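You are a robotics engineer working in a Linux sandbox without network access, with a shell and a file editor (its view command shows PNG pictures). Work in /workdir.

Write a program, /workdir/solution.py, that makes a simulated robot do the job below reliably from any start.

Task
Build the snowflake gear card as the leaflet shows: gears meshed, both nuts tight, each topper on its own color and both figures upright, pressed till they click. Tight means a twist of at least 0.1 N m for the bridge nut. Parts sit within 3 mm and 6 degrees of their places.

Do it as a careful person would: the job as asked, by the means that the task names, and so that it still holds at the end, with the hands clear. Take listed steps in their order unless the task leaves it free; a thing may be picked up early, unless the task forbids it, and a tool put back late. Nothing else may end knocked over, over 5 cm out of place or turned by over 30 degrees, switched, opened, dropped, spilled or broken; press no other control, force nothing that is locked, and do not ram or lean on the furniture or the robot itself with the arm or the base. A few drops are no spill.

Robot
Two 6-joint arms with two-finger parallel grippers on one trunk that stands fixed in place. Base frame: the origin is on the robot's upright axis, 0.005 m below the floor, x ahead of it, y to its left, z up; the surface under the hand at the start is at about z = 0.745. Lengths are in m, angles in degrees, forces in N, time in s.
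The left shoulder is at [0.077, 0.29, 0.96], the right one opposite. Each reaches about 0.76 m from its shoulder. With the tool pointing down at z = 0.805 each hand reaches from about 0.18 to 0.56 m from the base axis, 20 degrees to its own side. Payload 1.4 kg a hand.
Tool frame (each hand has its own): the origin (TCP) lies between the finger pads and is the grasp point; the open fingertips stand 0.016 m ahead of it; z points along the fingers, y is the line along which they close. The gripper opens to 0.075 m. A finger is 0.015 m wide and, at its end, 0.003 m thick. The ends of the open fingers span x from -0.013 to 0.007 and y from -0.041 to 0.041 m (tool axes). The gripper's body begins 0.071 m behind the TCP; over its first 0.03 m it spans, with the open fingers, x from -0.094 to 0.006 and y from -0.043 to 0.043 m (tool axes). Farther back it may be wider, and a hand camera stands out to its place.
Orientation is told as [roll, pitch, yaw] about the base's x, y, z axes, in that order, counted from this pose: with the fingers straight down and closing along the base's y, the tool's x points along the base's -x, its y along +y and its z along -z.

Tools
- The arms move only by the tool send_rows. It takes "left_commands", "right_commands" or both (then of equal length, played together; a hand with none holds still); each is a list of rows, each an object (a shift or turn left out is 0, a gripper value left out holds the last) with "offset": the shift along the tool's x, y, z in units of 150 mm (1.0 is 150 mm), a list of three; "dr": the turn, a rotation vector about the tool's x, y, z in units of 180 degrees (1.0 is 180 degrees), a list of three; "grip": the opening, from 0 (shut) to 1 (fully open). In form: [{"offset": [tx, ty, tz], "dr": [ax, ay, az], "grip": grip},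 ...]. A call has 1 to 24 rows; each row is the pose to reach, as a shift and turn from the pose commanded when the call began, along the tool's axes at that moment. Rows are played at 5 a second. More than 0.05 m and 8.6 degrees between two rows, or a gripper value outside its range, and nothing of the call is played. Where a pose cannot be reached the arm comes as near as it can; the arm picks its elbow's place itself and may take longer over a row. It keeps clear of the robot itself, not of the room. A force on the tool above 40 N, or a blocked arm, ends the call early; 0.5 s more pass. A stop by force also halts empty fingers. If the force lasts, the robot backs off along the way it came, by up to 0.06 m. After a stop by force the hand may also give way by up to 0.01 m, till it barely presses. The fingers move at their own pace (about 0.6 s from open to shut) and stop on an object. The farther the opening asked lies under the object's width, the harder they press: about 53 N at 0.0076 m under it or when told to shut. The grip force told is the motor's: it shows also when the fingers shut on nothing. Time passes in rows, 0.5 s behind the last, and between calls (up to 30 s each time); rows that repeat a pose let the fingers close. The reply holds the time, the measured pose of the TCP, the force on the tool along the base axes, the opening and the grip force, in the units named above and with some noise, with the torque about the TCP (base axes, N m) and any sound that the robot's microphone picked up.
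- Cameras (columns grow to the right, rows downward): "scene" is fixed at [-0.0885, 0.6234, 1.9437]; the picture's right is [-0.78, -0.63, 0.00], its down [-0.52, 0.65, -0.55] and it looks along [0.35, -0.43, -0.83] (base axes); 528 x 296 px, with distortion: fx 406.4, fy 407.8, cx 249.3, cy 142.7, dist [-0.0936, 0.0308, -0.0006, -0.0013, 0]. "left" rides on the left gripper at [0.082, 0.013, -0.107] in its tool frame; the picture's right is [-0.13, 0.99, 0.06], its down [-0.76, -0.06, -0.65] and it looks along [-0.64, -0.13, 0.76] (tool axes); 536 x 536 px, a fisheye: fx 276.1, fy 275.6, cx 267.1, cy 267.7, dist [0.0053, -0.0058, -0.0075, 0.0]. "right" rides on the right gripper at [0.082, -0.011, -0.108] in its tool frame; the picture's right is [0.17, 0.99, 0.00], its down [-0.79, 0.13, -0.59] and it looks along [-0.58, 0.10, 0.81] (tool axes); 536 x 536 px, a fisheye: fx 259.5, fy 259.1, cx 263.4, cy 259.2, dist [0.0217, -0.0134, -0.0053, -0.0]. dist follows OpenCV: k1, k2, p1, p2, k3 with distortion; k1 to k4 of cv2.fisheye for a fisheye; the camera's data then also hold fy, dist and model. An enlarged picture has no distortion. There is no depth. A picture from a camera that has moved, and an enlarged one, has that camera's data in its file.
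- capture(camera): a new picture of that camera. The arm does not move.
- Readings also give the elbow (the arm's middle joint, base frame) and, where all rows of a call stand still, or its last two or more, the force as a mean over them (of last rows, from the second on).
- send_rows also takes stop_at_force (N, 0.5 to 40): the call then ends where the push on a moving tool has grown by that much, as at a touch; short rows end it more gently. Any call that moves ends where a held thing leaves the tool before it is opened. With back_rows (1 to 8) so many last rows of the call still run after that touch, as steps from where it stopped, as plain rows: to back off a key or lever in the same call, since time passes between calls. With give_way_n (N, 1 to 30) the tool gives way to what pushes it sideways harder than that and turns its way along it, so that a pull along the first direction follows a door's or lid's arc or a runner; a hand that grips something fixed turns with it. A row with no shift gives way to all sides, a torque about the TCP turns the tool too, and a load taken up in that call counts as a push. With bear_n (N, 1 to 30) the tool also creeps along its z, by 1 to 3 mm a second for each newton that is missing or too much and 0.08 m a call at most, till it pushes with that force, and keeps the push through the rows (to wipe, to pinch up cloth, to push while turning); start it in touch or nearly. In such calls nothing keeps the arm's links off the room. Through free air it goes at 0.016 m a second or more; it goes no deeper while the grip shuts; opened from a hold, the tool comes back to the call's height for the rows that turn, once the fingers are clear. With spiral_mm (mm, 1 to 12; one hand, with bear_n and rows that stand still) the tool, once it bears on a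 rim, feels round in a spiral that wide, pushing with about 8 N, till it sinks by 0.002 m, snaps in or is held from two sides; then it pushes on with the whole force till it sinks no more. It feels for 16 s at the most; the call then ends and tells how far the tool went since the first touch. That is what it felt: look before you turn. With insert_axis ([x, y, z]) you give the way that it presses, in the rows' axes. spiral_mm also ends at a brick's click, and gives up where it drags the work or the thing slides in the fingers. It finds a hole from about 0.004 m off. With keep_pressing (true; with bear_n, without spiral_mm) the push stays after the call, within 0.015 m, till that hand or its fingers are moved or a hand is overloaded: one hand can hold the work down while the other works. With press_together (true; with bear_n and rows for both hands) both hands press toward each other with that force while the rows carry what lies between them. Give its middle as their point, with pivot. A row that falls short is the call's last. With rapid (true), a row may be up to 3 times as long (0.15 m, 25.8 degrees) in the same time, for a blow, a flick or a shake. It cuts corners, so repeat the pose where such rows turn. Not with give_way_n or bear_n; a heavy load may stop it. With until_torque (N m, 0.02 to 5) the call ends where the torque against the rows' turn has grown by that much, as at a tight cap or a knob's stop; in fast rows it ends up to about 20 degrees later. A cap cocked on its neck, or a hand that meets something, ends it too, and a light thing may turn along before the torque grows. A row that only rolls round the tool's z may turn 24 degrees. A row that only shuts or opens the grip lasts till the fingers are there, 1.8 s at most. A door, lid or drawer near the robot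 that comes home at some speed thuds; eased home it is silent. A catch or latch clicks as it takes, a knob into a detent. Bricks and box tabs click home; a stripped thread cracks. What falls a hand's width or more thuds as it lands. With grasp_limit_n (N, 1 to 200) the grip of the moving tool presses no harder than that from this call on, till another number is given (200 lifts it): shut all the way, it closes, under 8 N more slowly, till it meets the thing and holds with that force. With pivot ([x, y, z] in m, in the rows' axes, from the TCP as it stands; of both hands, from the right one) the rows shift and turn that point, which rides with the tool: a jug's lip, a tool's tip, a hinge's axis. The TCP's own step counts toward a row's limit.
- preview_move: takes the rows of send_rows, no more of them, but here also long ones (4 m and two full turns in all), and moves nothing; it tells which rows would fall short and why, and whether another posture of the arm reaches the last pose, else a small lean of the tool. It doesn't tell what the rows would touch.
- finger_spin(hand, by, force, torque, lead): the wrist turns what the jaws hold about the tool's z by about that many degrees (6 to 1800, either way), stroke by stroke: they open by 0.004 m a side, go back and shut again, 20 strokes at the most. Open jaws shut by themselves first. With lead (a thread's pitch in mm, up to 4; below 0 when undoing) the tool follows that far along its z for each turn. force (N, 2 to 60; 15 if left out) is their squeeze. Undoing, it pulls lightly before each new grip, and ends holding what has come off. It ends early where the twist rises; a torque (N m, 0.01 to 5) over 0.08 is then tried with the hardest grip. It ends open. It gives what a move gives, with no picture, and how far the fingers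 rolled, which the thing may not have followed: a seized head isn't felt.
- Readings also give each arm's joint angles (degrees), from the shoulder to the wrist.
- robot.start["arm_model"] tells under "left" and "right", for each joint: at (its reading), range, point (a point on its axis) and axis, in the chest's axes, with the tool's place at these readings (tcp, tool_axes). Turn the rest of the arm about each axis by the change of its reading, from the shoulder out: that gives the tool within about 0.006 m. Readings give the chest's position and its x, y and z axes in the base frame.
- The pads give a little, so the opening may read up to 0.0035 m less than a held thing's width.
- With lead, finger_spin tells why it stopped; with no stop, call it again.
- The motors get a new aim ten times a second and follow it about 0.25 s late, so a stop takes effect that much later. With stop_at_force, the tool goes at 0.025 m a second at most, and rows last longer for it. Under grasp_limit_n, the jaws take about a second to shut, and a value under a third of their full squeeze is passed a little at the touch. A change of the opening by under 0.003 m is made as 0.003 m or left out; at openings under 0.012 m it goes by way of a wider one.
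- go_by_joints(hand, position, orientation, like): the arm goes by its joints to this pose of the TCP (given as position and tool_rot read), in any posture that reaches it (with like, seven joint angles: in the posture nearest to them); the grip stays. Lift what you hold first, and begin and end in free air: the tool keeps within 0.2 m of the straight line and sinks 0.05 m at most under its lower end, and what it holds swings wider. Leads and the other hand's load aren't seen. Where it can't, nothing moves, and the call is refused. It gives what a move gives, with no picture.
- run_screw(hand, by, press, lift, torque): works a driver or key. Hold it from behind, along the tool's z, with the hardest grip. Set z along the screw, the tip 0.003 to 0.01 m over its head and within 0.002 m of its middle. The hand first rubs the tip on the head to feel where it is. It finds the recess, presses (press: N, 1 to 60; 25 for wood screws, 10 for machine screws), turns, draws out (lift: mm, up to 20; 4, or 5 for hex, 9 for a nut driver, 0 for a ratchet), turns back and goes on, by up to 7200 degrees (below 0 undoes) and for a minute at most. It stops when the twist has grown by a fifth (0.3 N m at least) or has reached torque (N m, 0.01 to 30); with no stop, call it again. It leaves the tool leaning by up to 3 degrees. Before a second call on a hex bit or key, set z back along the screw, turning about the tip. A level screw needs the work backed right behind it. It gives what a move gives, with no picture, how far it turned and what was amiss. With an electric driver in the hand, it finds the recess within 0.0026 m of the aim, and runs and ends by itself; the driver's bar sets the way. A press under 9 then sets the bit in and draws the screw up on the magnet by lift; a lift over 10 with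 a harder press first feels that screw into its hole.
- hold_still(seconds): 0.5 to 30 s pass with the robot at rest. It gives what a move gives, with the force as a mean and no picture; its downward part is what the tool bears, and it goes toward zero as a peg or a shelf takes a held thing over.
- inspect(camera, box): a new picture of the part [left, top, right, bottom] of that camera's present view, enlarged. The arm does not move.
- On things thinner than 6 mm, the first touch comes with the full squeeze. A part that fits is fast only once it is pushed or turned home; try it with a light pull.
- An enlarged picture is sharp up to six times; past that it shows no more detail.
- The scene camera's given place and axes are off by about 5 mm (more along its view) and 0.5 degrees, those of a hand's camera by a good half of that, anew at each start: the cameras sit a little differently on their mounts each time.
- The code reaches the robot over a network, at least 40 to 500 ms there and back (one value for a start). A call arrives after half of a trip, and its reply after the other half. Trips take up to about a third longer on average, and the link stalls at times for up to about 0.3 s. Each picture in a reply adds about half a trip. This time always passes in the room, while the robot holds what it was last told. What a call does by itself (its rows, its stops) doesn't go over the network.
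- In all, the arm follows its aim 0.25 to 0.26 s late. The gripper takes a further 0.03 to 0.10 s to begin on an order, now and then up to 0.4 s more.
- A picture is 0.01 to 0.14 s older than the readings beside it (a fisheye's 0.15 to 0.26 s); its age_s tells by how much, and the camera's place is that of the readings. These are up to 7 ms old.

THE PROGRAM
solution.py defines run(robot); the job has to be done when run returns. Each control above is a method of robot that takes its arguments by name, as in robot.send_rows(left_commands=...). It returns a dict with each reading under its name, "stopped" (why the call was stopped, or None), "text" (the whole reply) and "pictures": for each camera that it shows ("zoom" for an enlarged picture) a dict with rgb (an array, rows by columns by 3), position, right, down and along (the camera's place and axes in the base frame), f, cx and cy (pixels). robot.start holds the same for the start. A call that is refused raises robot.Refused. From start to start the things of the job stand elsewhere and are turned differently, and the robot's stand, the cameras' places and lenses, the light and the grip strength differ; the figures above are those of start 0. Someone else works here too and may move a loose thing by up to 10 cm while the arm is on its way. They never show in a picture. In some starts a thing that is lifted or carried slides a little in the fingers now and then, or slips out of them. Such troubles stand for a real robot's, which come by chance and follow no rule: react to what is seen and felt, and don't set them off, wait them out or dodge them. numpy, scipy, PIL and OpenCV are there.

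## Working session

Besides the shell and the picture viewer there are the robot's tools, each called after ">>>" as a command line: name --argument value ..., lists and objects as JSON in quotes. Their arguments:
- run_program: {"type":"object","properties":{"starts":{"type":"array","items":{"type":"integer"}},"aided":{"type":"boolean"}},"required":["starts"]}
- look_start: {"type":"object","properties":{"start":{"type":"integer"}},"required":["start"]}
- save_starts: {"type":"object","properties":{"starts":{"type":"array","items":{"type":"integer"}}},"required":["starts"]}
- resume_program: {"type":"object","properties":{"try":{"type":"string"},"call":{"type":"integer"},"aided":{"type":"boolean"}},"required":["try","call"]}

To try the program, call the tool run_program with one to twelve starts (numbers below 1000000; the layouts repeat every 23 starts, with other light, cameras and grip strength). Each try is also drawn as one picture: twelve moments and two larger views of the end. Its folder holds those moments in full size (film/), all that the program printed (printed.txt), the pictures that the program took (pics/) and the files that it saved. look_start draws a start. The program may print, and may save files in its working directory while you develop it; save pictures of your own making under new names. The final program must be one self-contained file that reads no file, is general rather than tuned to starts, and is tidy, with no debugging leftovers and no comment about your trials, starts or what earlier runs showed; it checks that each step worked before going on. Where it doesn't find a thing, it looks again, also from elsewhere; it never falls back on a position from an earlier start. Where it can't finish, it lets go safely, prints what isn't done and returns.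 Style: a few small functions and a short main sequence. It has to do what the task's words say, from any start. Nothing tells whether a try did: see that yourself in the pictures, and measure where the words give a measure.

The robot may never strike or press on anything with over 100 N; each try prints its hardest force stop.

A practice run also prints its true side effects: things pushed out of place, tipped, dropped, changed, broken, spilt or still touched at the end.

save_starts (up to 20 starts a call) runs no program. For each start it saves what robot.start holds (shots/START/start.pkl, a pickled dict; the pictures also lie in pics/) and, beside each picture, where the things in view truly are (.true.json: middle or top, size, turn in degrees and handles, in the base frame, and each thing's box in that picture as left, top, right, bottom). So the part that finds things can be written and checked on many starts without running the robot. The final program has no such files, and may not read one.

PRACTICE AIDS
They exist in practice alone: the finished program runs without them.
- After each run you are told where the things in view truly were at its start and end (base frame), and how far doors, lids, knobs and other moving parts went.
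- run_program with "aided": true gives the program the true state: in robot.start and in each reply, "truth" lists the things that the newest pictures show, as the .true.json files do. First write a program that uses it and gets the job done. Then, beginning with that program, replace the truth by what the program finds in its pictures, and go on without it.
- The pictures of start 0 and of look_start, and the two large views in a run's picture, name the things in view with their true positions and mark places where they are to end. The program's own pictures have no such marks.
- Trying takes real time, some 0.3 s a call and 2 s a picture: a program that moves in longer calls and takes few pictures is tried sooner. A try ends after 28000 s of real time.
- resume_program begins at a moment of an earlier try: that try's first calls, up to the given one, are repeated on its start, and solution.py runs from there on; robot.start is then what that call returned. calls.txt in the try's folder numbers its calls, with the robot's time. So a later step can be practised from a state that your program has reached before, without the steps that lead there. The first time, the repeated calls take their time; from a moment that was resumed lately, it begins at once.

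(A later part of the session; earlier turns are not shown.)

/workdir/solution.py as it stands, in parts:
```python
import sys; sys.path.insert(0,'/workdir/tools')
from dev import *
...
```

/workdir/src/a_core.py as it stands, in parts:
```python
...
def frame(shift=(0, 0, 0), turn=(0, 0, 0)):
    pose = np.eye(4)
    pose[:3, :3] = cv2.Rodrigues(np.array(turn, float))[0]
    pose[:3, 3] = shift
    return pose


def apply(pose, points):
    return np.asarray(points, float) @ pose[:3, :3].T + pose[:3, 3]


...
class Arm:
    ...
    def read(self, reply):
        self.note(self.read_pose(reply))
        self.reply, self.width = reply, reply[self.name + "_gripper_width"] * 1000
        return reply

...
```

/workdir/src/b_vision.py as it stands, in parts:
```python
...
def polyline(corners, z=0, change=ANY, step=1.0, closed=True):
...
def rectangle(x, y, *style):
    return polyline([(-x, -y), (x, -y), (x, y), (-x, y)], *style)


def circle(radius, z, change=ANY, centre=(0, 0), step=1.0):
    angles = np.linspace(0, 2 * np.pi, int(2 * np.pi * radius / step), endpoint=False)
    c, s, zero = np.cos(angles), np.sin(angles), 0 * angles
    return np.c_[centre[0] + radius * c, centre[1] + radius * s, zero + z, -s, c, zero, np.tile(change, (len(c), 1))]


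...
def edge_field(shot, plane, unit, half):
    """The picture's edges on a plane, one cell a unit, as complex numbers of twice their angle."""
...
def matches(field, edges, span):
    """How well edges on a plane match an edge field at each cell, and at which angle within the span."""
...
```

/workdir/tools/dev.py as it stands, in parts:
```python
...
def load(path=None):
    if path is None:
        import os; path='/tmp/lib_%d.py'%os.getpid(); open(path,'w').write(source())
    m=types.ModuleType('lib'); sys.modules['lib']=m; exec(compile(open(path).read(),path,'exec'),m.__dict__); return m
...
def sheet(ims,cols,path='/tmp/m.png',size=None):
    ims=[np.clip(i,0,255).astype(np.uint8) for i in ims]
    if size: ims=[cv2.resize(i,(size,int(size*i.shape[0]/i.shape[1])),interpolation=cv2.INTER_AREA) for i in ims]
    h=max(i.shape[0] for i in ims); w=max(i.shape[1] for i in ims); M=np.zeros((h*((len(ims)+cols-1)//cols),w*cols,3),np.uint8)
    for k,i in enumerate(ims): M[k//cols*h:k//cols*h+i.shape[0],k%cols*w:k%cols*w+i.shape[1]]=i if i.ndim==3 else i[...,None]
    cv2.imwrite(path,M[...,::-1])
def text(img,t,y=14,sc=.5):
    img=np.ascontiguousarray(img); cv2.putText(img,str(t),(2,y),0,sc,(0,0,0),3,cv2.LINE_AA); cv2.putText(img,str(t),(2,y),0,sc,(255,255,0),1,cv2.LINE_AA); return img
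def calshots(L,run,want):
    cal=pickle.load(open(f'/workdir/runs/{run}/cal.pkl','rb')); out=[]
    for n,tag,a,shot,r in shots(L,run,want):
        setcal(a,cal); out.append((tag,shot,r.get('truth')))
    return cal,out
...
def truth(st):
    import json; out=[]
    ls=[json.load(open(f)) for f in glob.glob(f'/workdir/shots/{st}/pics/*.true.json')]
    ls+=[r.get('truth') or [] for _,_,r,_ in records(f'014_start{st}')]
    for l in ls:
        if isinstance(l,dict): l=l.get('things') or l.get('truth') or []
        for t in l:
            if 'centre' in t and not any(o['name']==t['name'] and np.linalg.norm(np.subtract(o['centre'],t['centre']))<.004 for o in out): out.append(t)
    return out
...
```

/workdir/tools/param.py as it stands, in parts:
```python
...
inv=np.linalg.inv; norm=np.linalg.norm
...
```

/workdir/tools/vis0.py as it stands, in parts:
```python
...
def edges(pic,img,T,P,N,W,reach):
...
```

View /tmp/m.png

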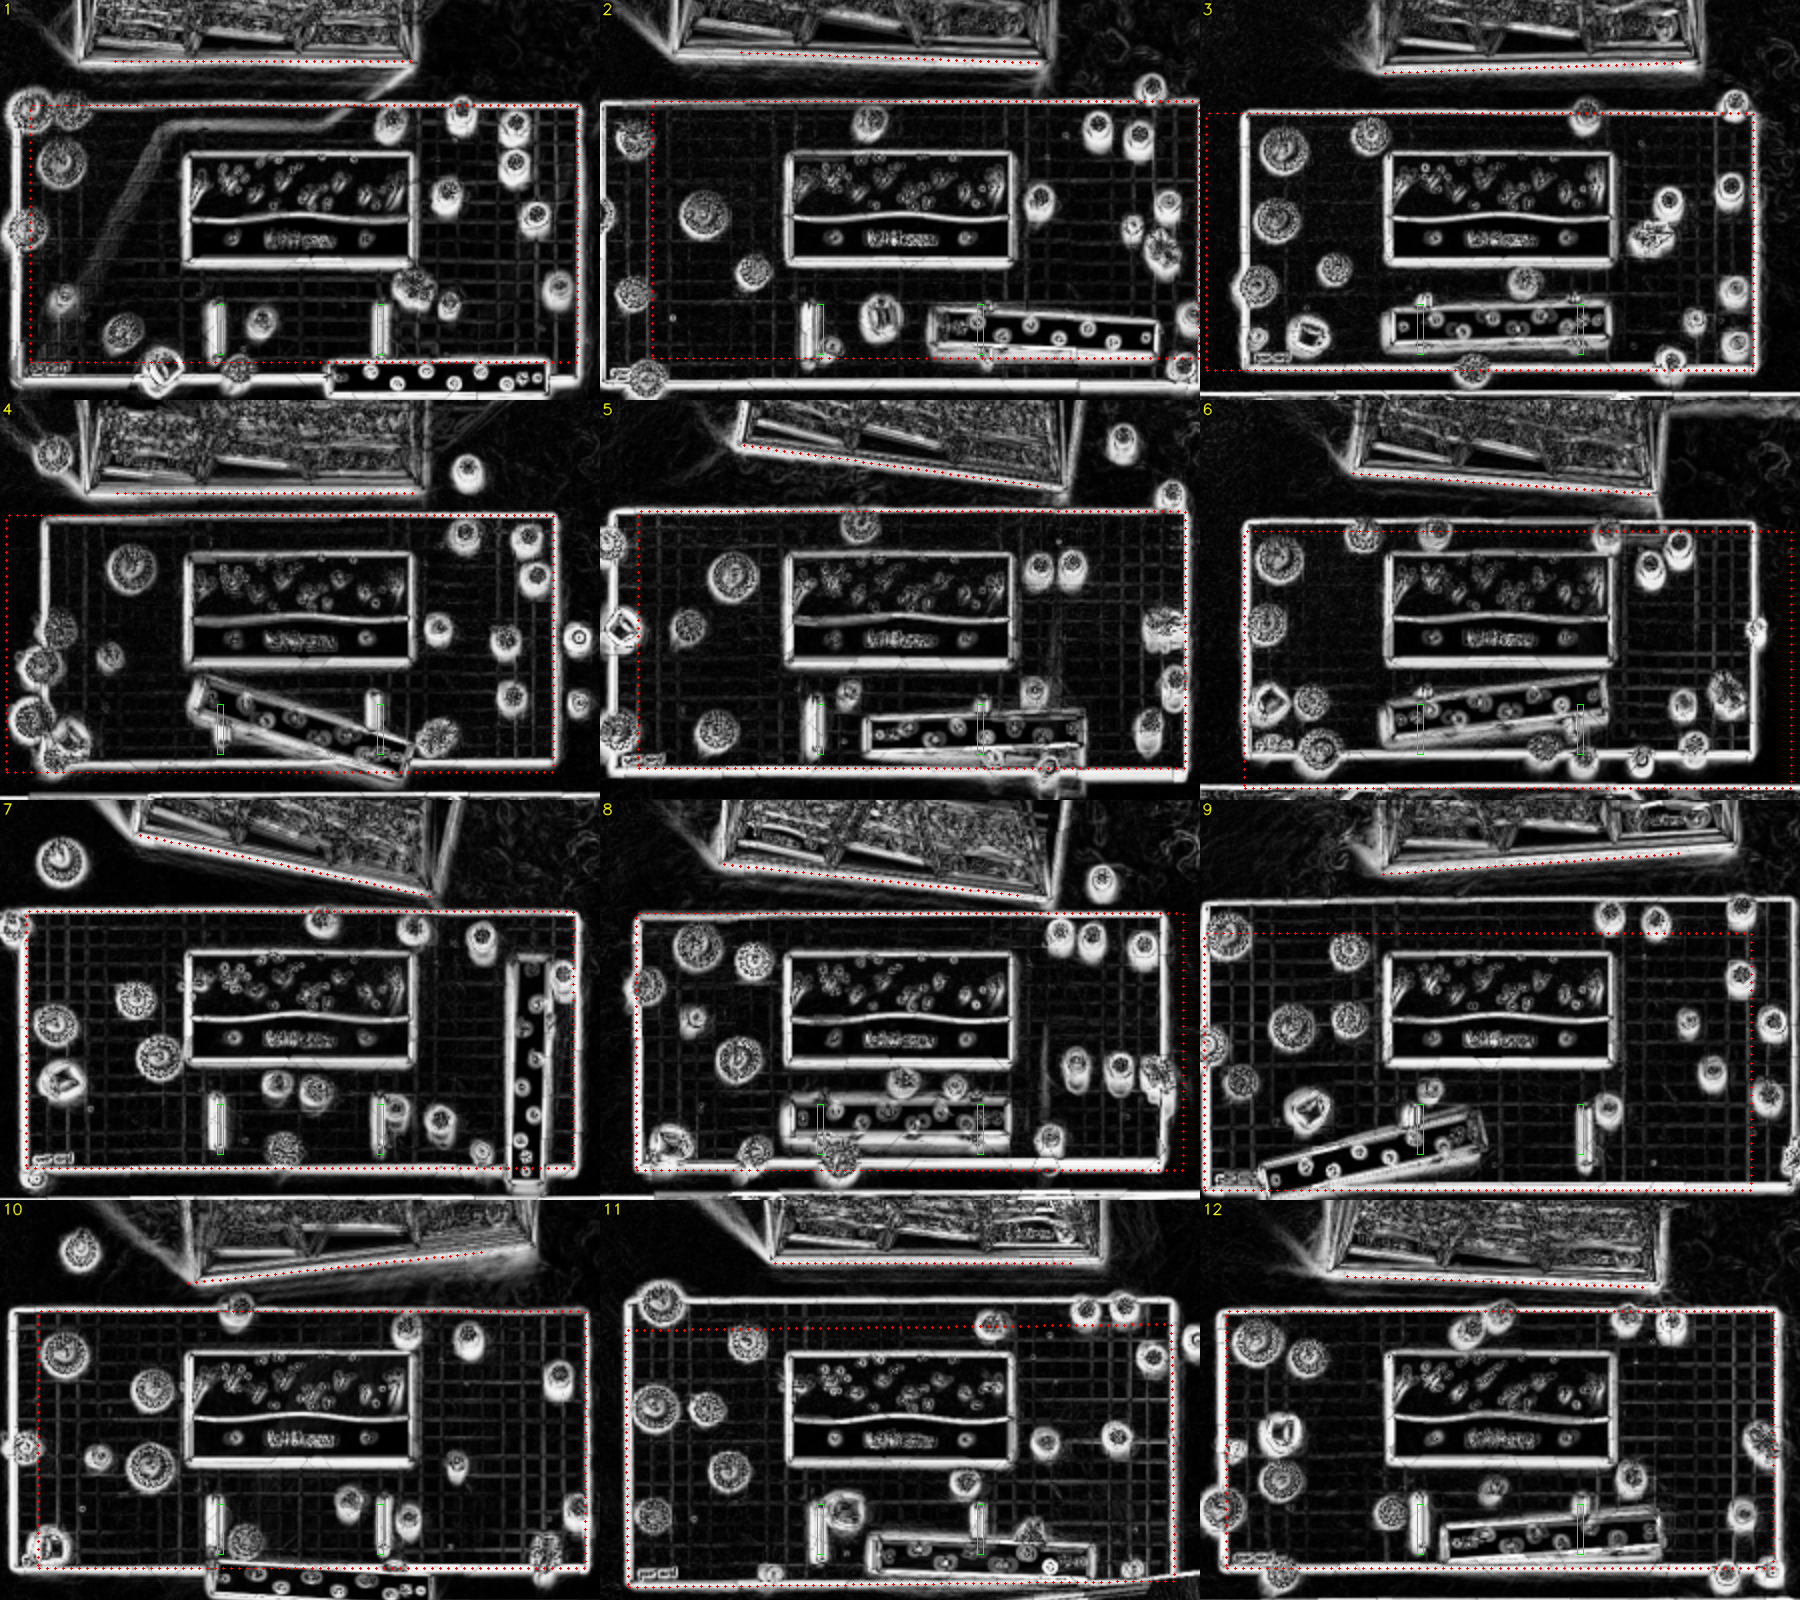

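```bash
cd /workdir && cat >> src/c_kit.py <<'E'
def find_outline(shots, plane, edges):
    """Where level edges (in mm) lie near the plane's origin in a set of pictures, and how many times as large."""
    cell, half, slack = 2.5, 168, 22
    fields = np.array([edge_field(shot, plane, cell, half) for shot in shots])
    field, found = fields.sum(0) / np.maximum(1, (fields != 0).sum(0)), []
    for scale in np.arange(.9, 1.1, .01):
        score, angle = matches(field, np.c_[edges[:, :3] * scale / cell, edges[:, 3:]], .6)
        near = (slice(half - slack, half + slack),) * 2
        _, best, _, (column, row) = cv2.minMaxLoc(score[near])
        found.append((best, (column - slack) * cell, (row - slack) * cell, angle[near][row, column], scale))
    _, x, y, angle, scale = max(found)
    return plane @ frame((x, y, 0), Z * angle), scale


E
cat > /tmp/l2.py <<'E'
import sys; sys.path.insert(0,'/workdir/tools')
from param import *
L=load(); from lib import *
ims=[]
FOOT=np.vstack([polyline([(-205,0),(205,0)],step=2.5,closed=False)]+[polyline([(x*side,-1),(x*side,1)],step=2.5,closed=False) for x in np.arange(207,250,2.5) for side in(1,-1)])
for st in range(13):
    cal,S=calshots(L,f'014_start{st}',lambda t:t[0]=='tile'); u=cal['unit']; C=cal['card']; plane=C@frame(Z*-4.65*u); H=160; sh=[s for _,s,_ in S]
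    F=np.array([edge_field(s,plane@frame(Z*4),2.6,H) for s in sh]); F=F.sum(0)/np.maximum(1,(F!=0).sum(0))
    im=np.dstack([np.clip(abs(F)*255,0,255).astype(np.uint8)]*3); im=cv2.resize(im,None,fx=2,fy=2); o=[]; t0=time.time()
    for E,v in((rectangle(357,168,0,ANY,2.5),-38),(FOOT,180)):
        T,k=find_outline(sh,plane@frame(Y*v),E); T=inv(plane)@T; o+=[*T[:2,3],yaw(T)/DEG,k]; P=E[::4,:3]
        if v<0: P=np.vstack([P]+[rectangle(4.3,34.5,0,ANY,8)[:,:3]+(x,-117,0) for x in(-107,107)])
        else: P=P[:41]
        for p in apply(T,P*k)/1.3+2*H: cv2.circle(im,(int(p[0]),int(p[1])),1,(255,0,0),-1)
    print(st,np.array(o),'%.0f'%(time.time()-t0)); ims.append(text(im[::-1][110:510,20:620],st))
sheet(ims[1:],3)
E
python /tmp/l2.py
```

```text
0 [-12.5  -40.5    0.31   1.01  15.   177.5   -4.3    1.03] 8
1 [ -5.   -83.    -0.32   0.97 -55.   182.5    0.     0.93] 8
2 [  0.   -40.5    0.31   1.   -45.   182.5   -2.06   1.06] 8
3 [-22.5  -43.     0.     1.02  52.5  192.5    0.69   1.04] 8
4 [-12.5  -40.5    0.32   0.98 -55.   155.     0.     1.03] 8
5 [ 10.   -40.5   -0.32   0.98   0.   180.    -7.16   1.  ] 8
6 [ 37.5 -63.    0.    1.1   7.5 175.   -4.3   1. ] 7
7 [  0.   -40.5   -0.31   1.01 -22.5  190.   -11.21   0.96] 8
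8 [ -2.5  -40.5    0.     0.99 -22.5  172.5   -6.19   1.06] 8
9 [ 10.   -40.5    0.61   1.02  52.5  177.5    3.44   1.05] 8
10 [ 27.5  -60.5   -0.     1.1   52.5  180.     6.25   0.91] 7
11 [ 32.5  -40.5    0.3    1.04  42.5  182.5    0.75   0.99] 8
12 [ -0.   -40.5    0.     0.99  -2.5  167.5   -2.24   0.99] 8
```

View /tmp/m.png

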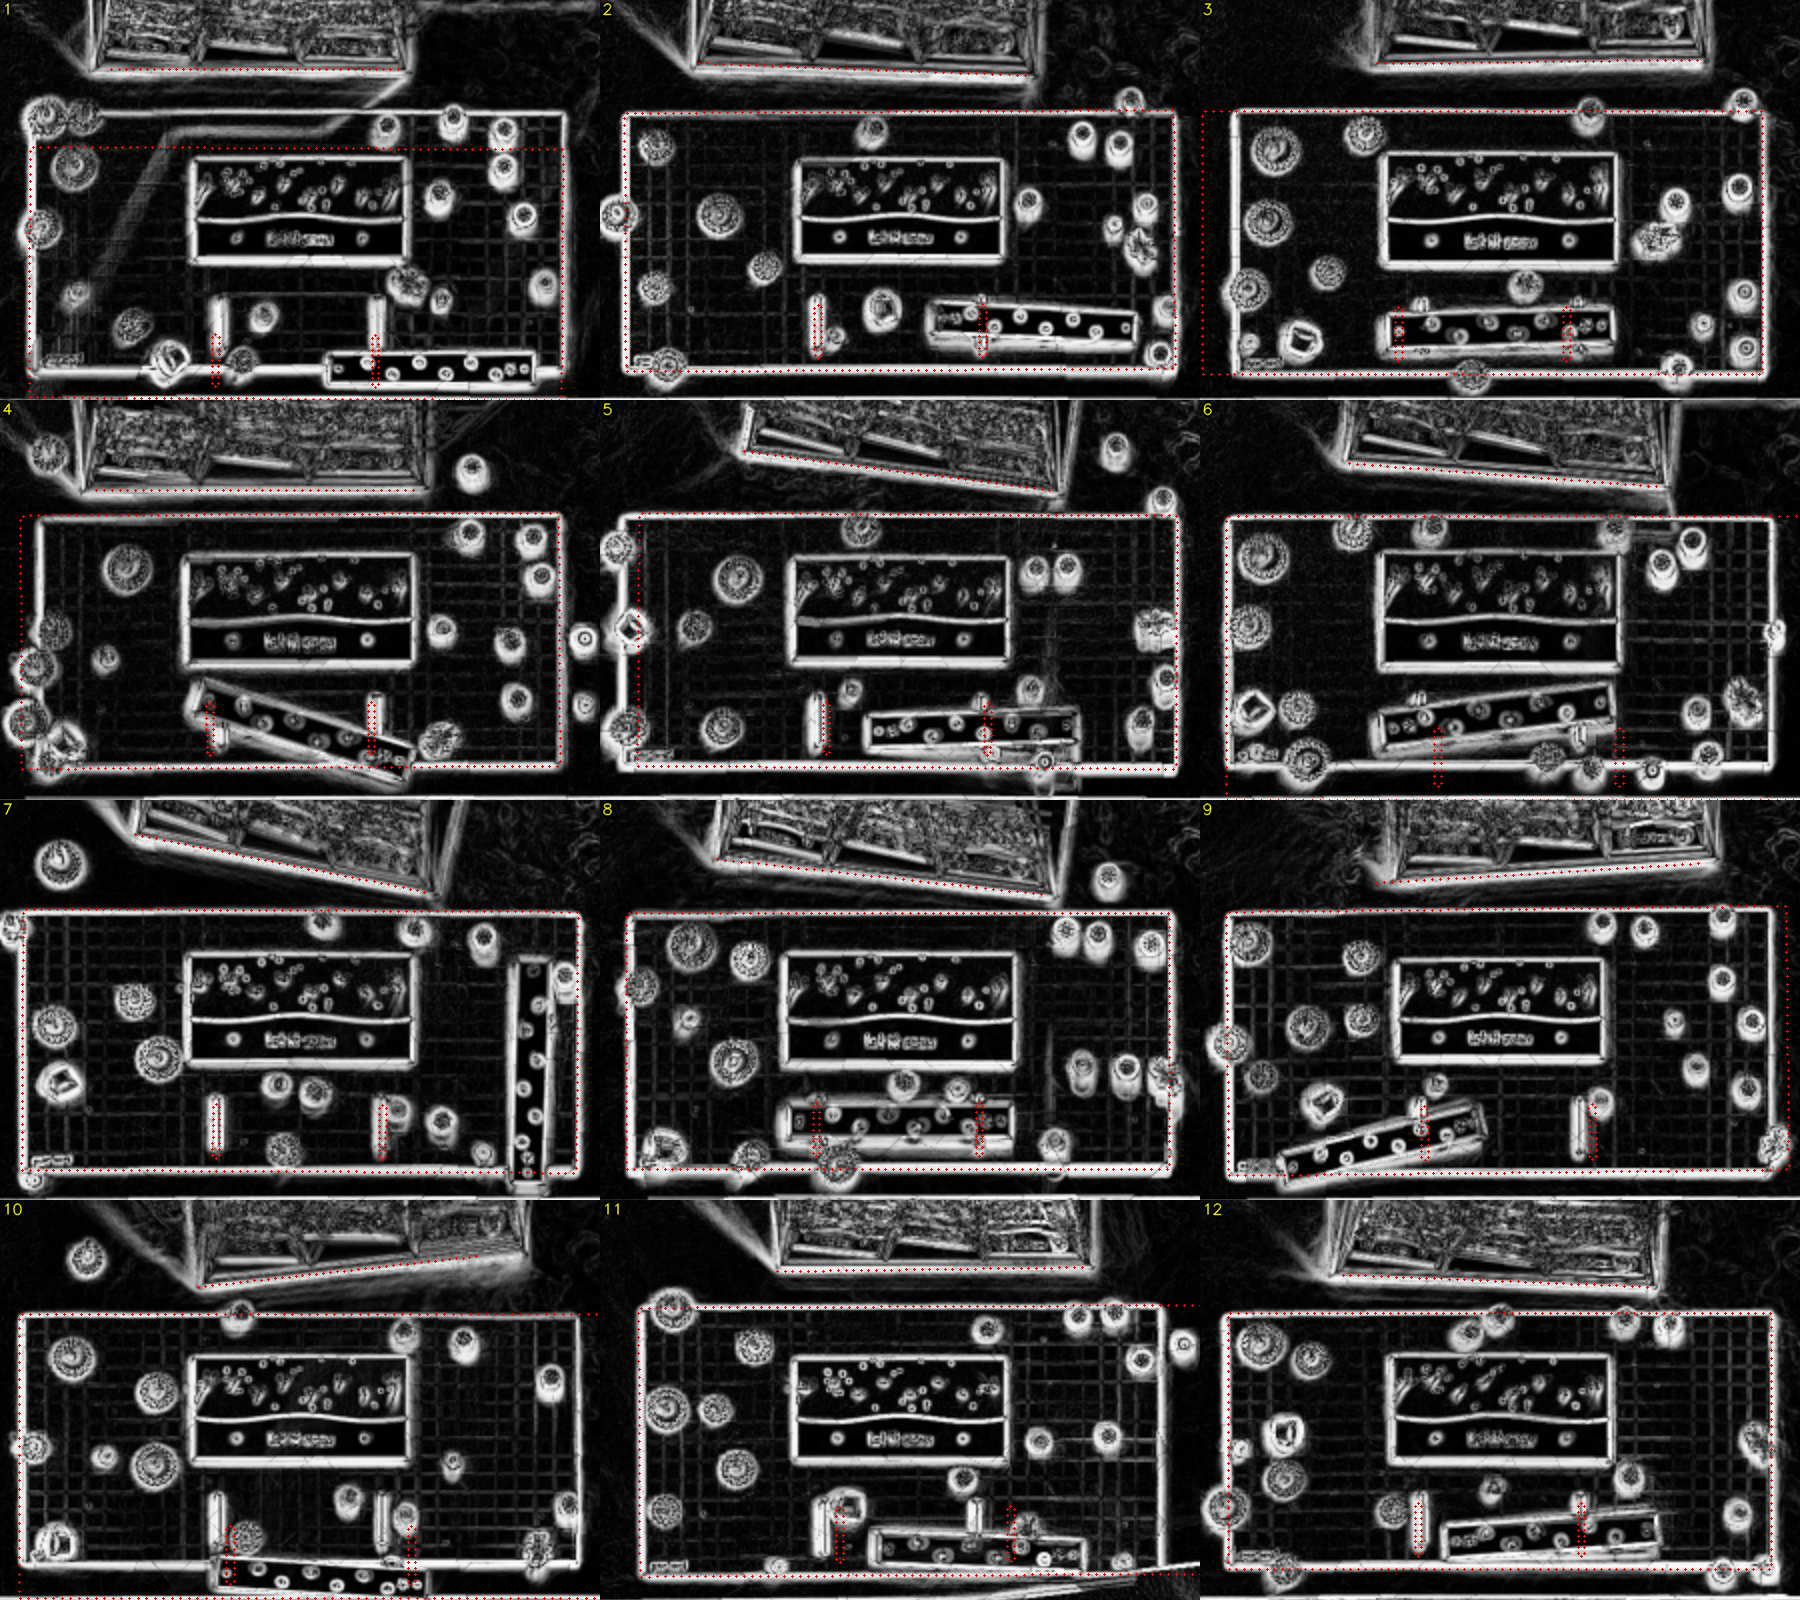

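```bash
cd /workdir && python - <<'E'
s=open('src/c_kit.py').read()
s=s[:s.index('def find_outline')]+'''def edge_map(shots, plane, turn=0):
    """The edges that a set of pictures shows on a turned plane (positive along its x), and the cells' places."""
    fields = np.array([edge_field(shot, plane, 2.5, 160) for shot in shots])
    field = fields.sum(0) / np.maximum(1, (fields != 0).sum(0))
    return [ndimage.rotate((field * np.exp(-2j * angle)).real, angle / DEG, reshape=False, order=1) for angle in turn]


'''
s=s[:s.index('def edge_map')]+'''MAP = np.arange(-160, 160) * 2.5


def edge_map(shots, plane):
    fields = np.array([edge_field(shot, plane, MAP[1] - MAP[0], len(MAP) // 2) for shot in shots])
    return fields.sum(0) / np.maximum(1, (fields != 0).sum(0))


def find_board(field):
    """The board under the card and its two rests, as solids in the map's frame."""
    def side(profile, about):
        return MAP[np.argmax(ndimage.gaussian_filter1d(profile, 1) * np.exp(-((MAP - about) / 30) ** 4))]

    left, right = (side(-field.real[abs(MAP + 40) < 170].mean(0), about) for about in (-355, 355))
    front, back = (side(field.real.mean(1), about) for about in (-206, 127))
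    middle, half = np.array([left + right, front + back]) / 2, np.array([right - left, back - front]) / 2
    return [(*middle, 0, -20, 0, *half)] + [(*(middle + half * (x, -.69)), 1, -20, 9, 4.3, 35) for x in (-.3, .3)]


def find_leaflet(field):
    """The line on which the leaflet stands: its pose in the map's frame, and half its length."""
    found, rows, middle = [], abs(MAP - 175) < 35, len(MAP) // 2
    for angle in np.arange(-18, 18, .5):
        line = ndimage.rotate((field * np.exp(-2j * angle * DEG)).real, angle, reshape=False, order=1)[rows] - .35
        left, right = np.cumsum(line[:, middle::-1], 1)[:, :112], np.cumsum(line[:, middle:], 1)[:, :112]
        found += zip(left.max(1) + right.max(1) - MAP[rows] / 2, MAP[middle - left.argmax(1)],
                     MAP[middle + right.argmax(1)], MAP[rows], itertools.repeat(angle * DEG))
    _, left, right, away, angle = max(found)
    return frame(turn=Z * angle) @ frame(((left + right) / 2, away, 0)), (right - left) / 2


'''
open('src/c_kit.py','w').write(s)
E
cat > /tmp/l2.py <<'E'
import sys; sys.path.insert(0,'/workdir/tools')
from param import *
L=load(); from lib import *
ims=[]
for st in range(13):
    cal,S=calshots(L,f'014_start{st}',lambda t:t[0]=='tile'); u=cal['unit']; C=cal['card']; plane=C@frame(Z*-4.65*u); H=160; sh=[s for _,s,_ in S]
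    F=edge_map(sh,plane)
    im=np.dstack([np.clip(abs(F)*255,0,255).astype(np.uint8)]*3); im=cv2.resize(im,None,fx=2,fy=2)
    b=find_board(F); T,h=find_leaflet(F)
    P=np.vstack([rectangle(*x[5:],0,ANY,8)[:,:3]+(*x[:2],0) for x in b]+[apply(T,rectangle(h,1,0,ANY,8)[:,:3])])
    for p in P/1.25+2*H: cv2.circle(im,(int(p[0]),int(p[1])),1,(255,0,0),-1)
    print(st,np.array([*b[0][:2],*b[0][5:],*T[:2,3],yaw(T)/DEG,h])); ims.append(text(im[::-1][110:510,20:620],st))
sheet(ims[1:],3,size=480)
E
python /tmp/l2.py
```

```text
0 [  1.25 -40.   348.75 170.    15.98 179.36  -3.5  212.5 ]
1 [ -3.75 -41.25 346.25 168.75 -67.5  180.     0.   202.5 ]
2 [  0.   -41.25 357.5  168.75 -52.9  176.45  -1.5  220.  ]
3 [ -1.25 -42.5  343.75 172.5   46.26 191.28   1.5  216.25]
4 [ -1.25 -40.   338.75 165.   -60.   155.     0.   217.5 ]
5 [ -1.25 -40.   361.25 165.     0.86 178.92  -7.5  205.  ]
6 [ -1.25 -40.   353.75 162.5    2.23 175.27  -4.   210.  ]
7 [  0.   -41.25 362.5  168.75 -22.85 190.36 -11.   196.25]
8 [ -1.25 -40.   351.25 167.5  -21.03 170.63  -6.   218.75]
9 [ -2.5  -42.5  352.5  172.5   60.29 177.14   4.   205.  ]
10 [  0.   -38.75 362.5  163.75  62.44 180.73   6.5  195.  ]
11 [  0.   -41.25 337.5  176.25  42.16 182.87   0.5  203.75]
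12 [ -1.25 -37.5  356.25 165.   -21.63 163.6   -2.5  218.75]
```

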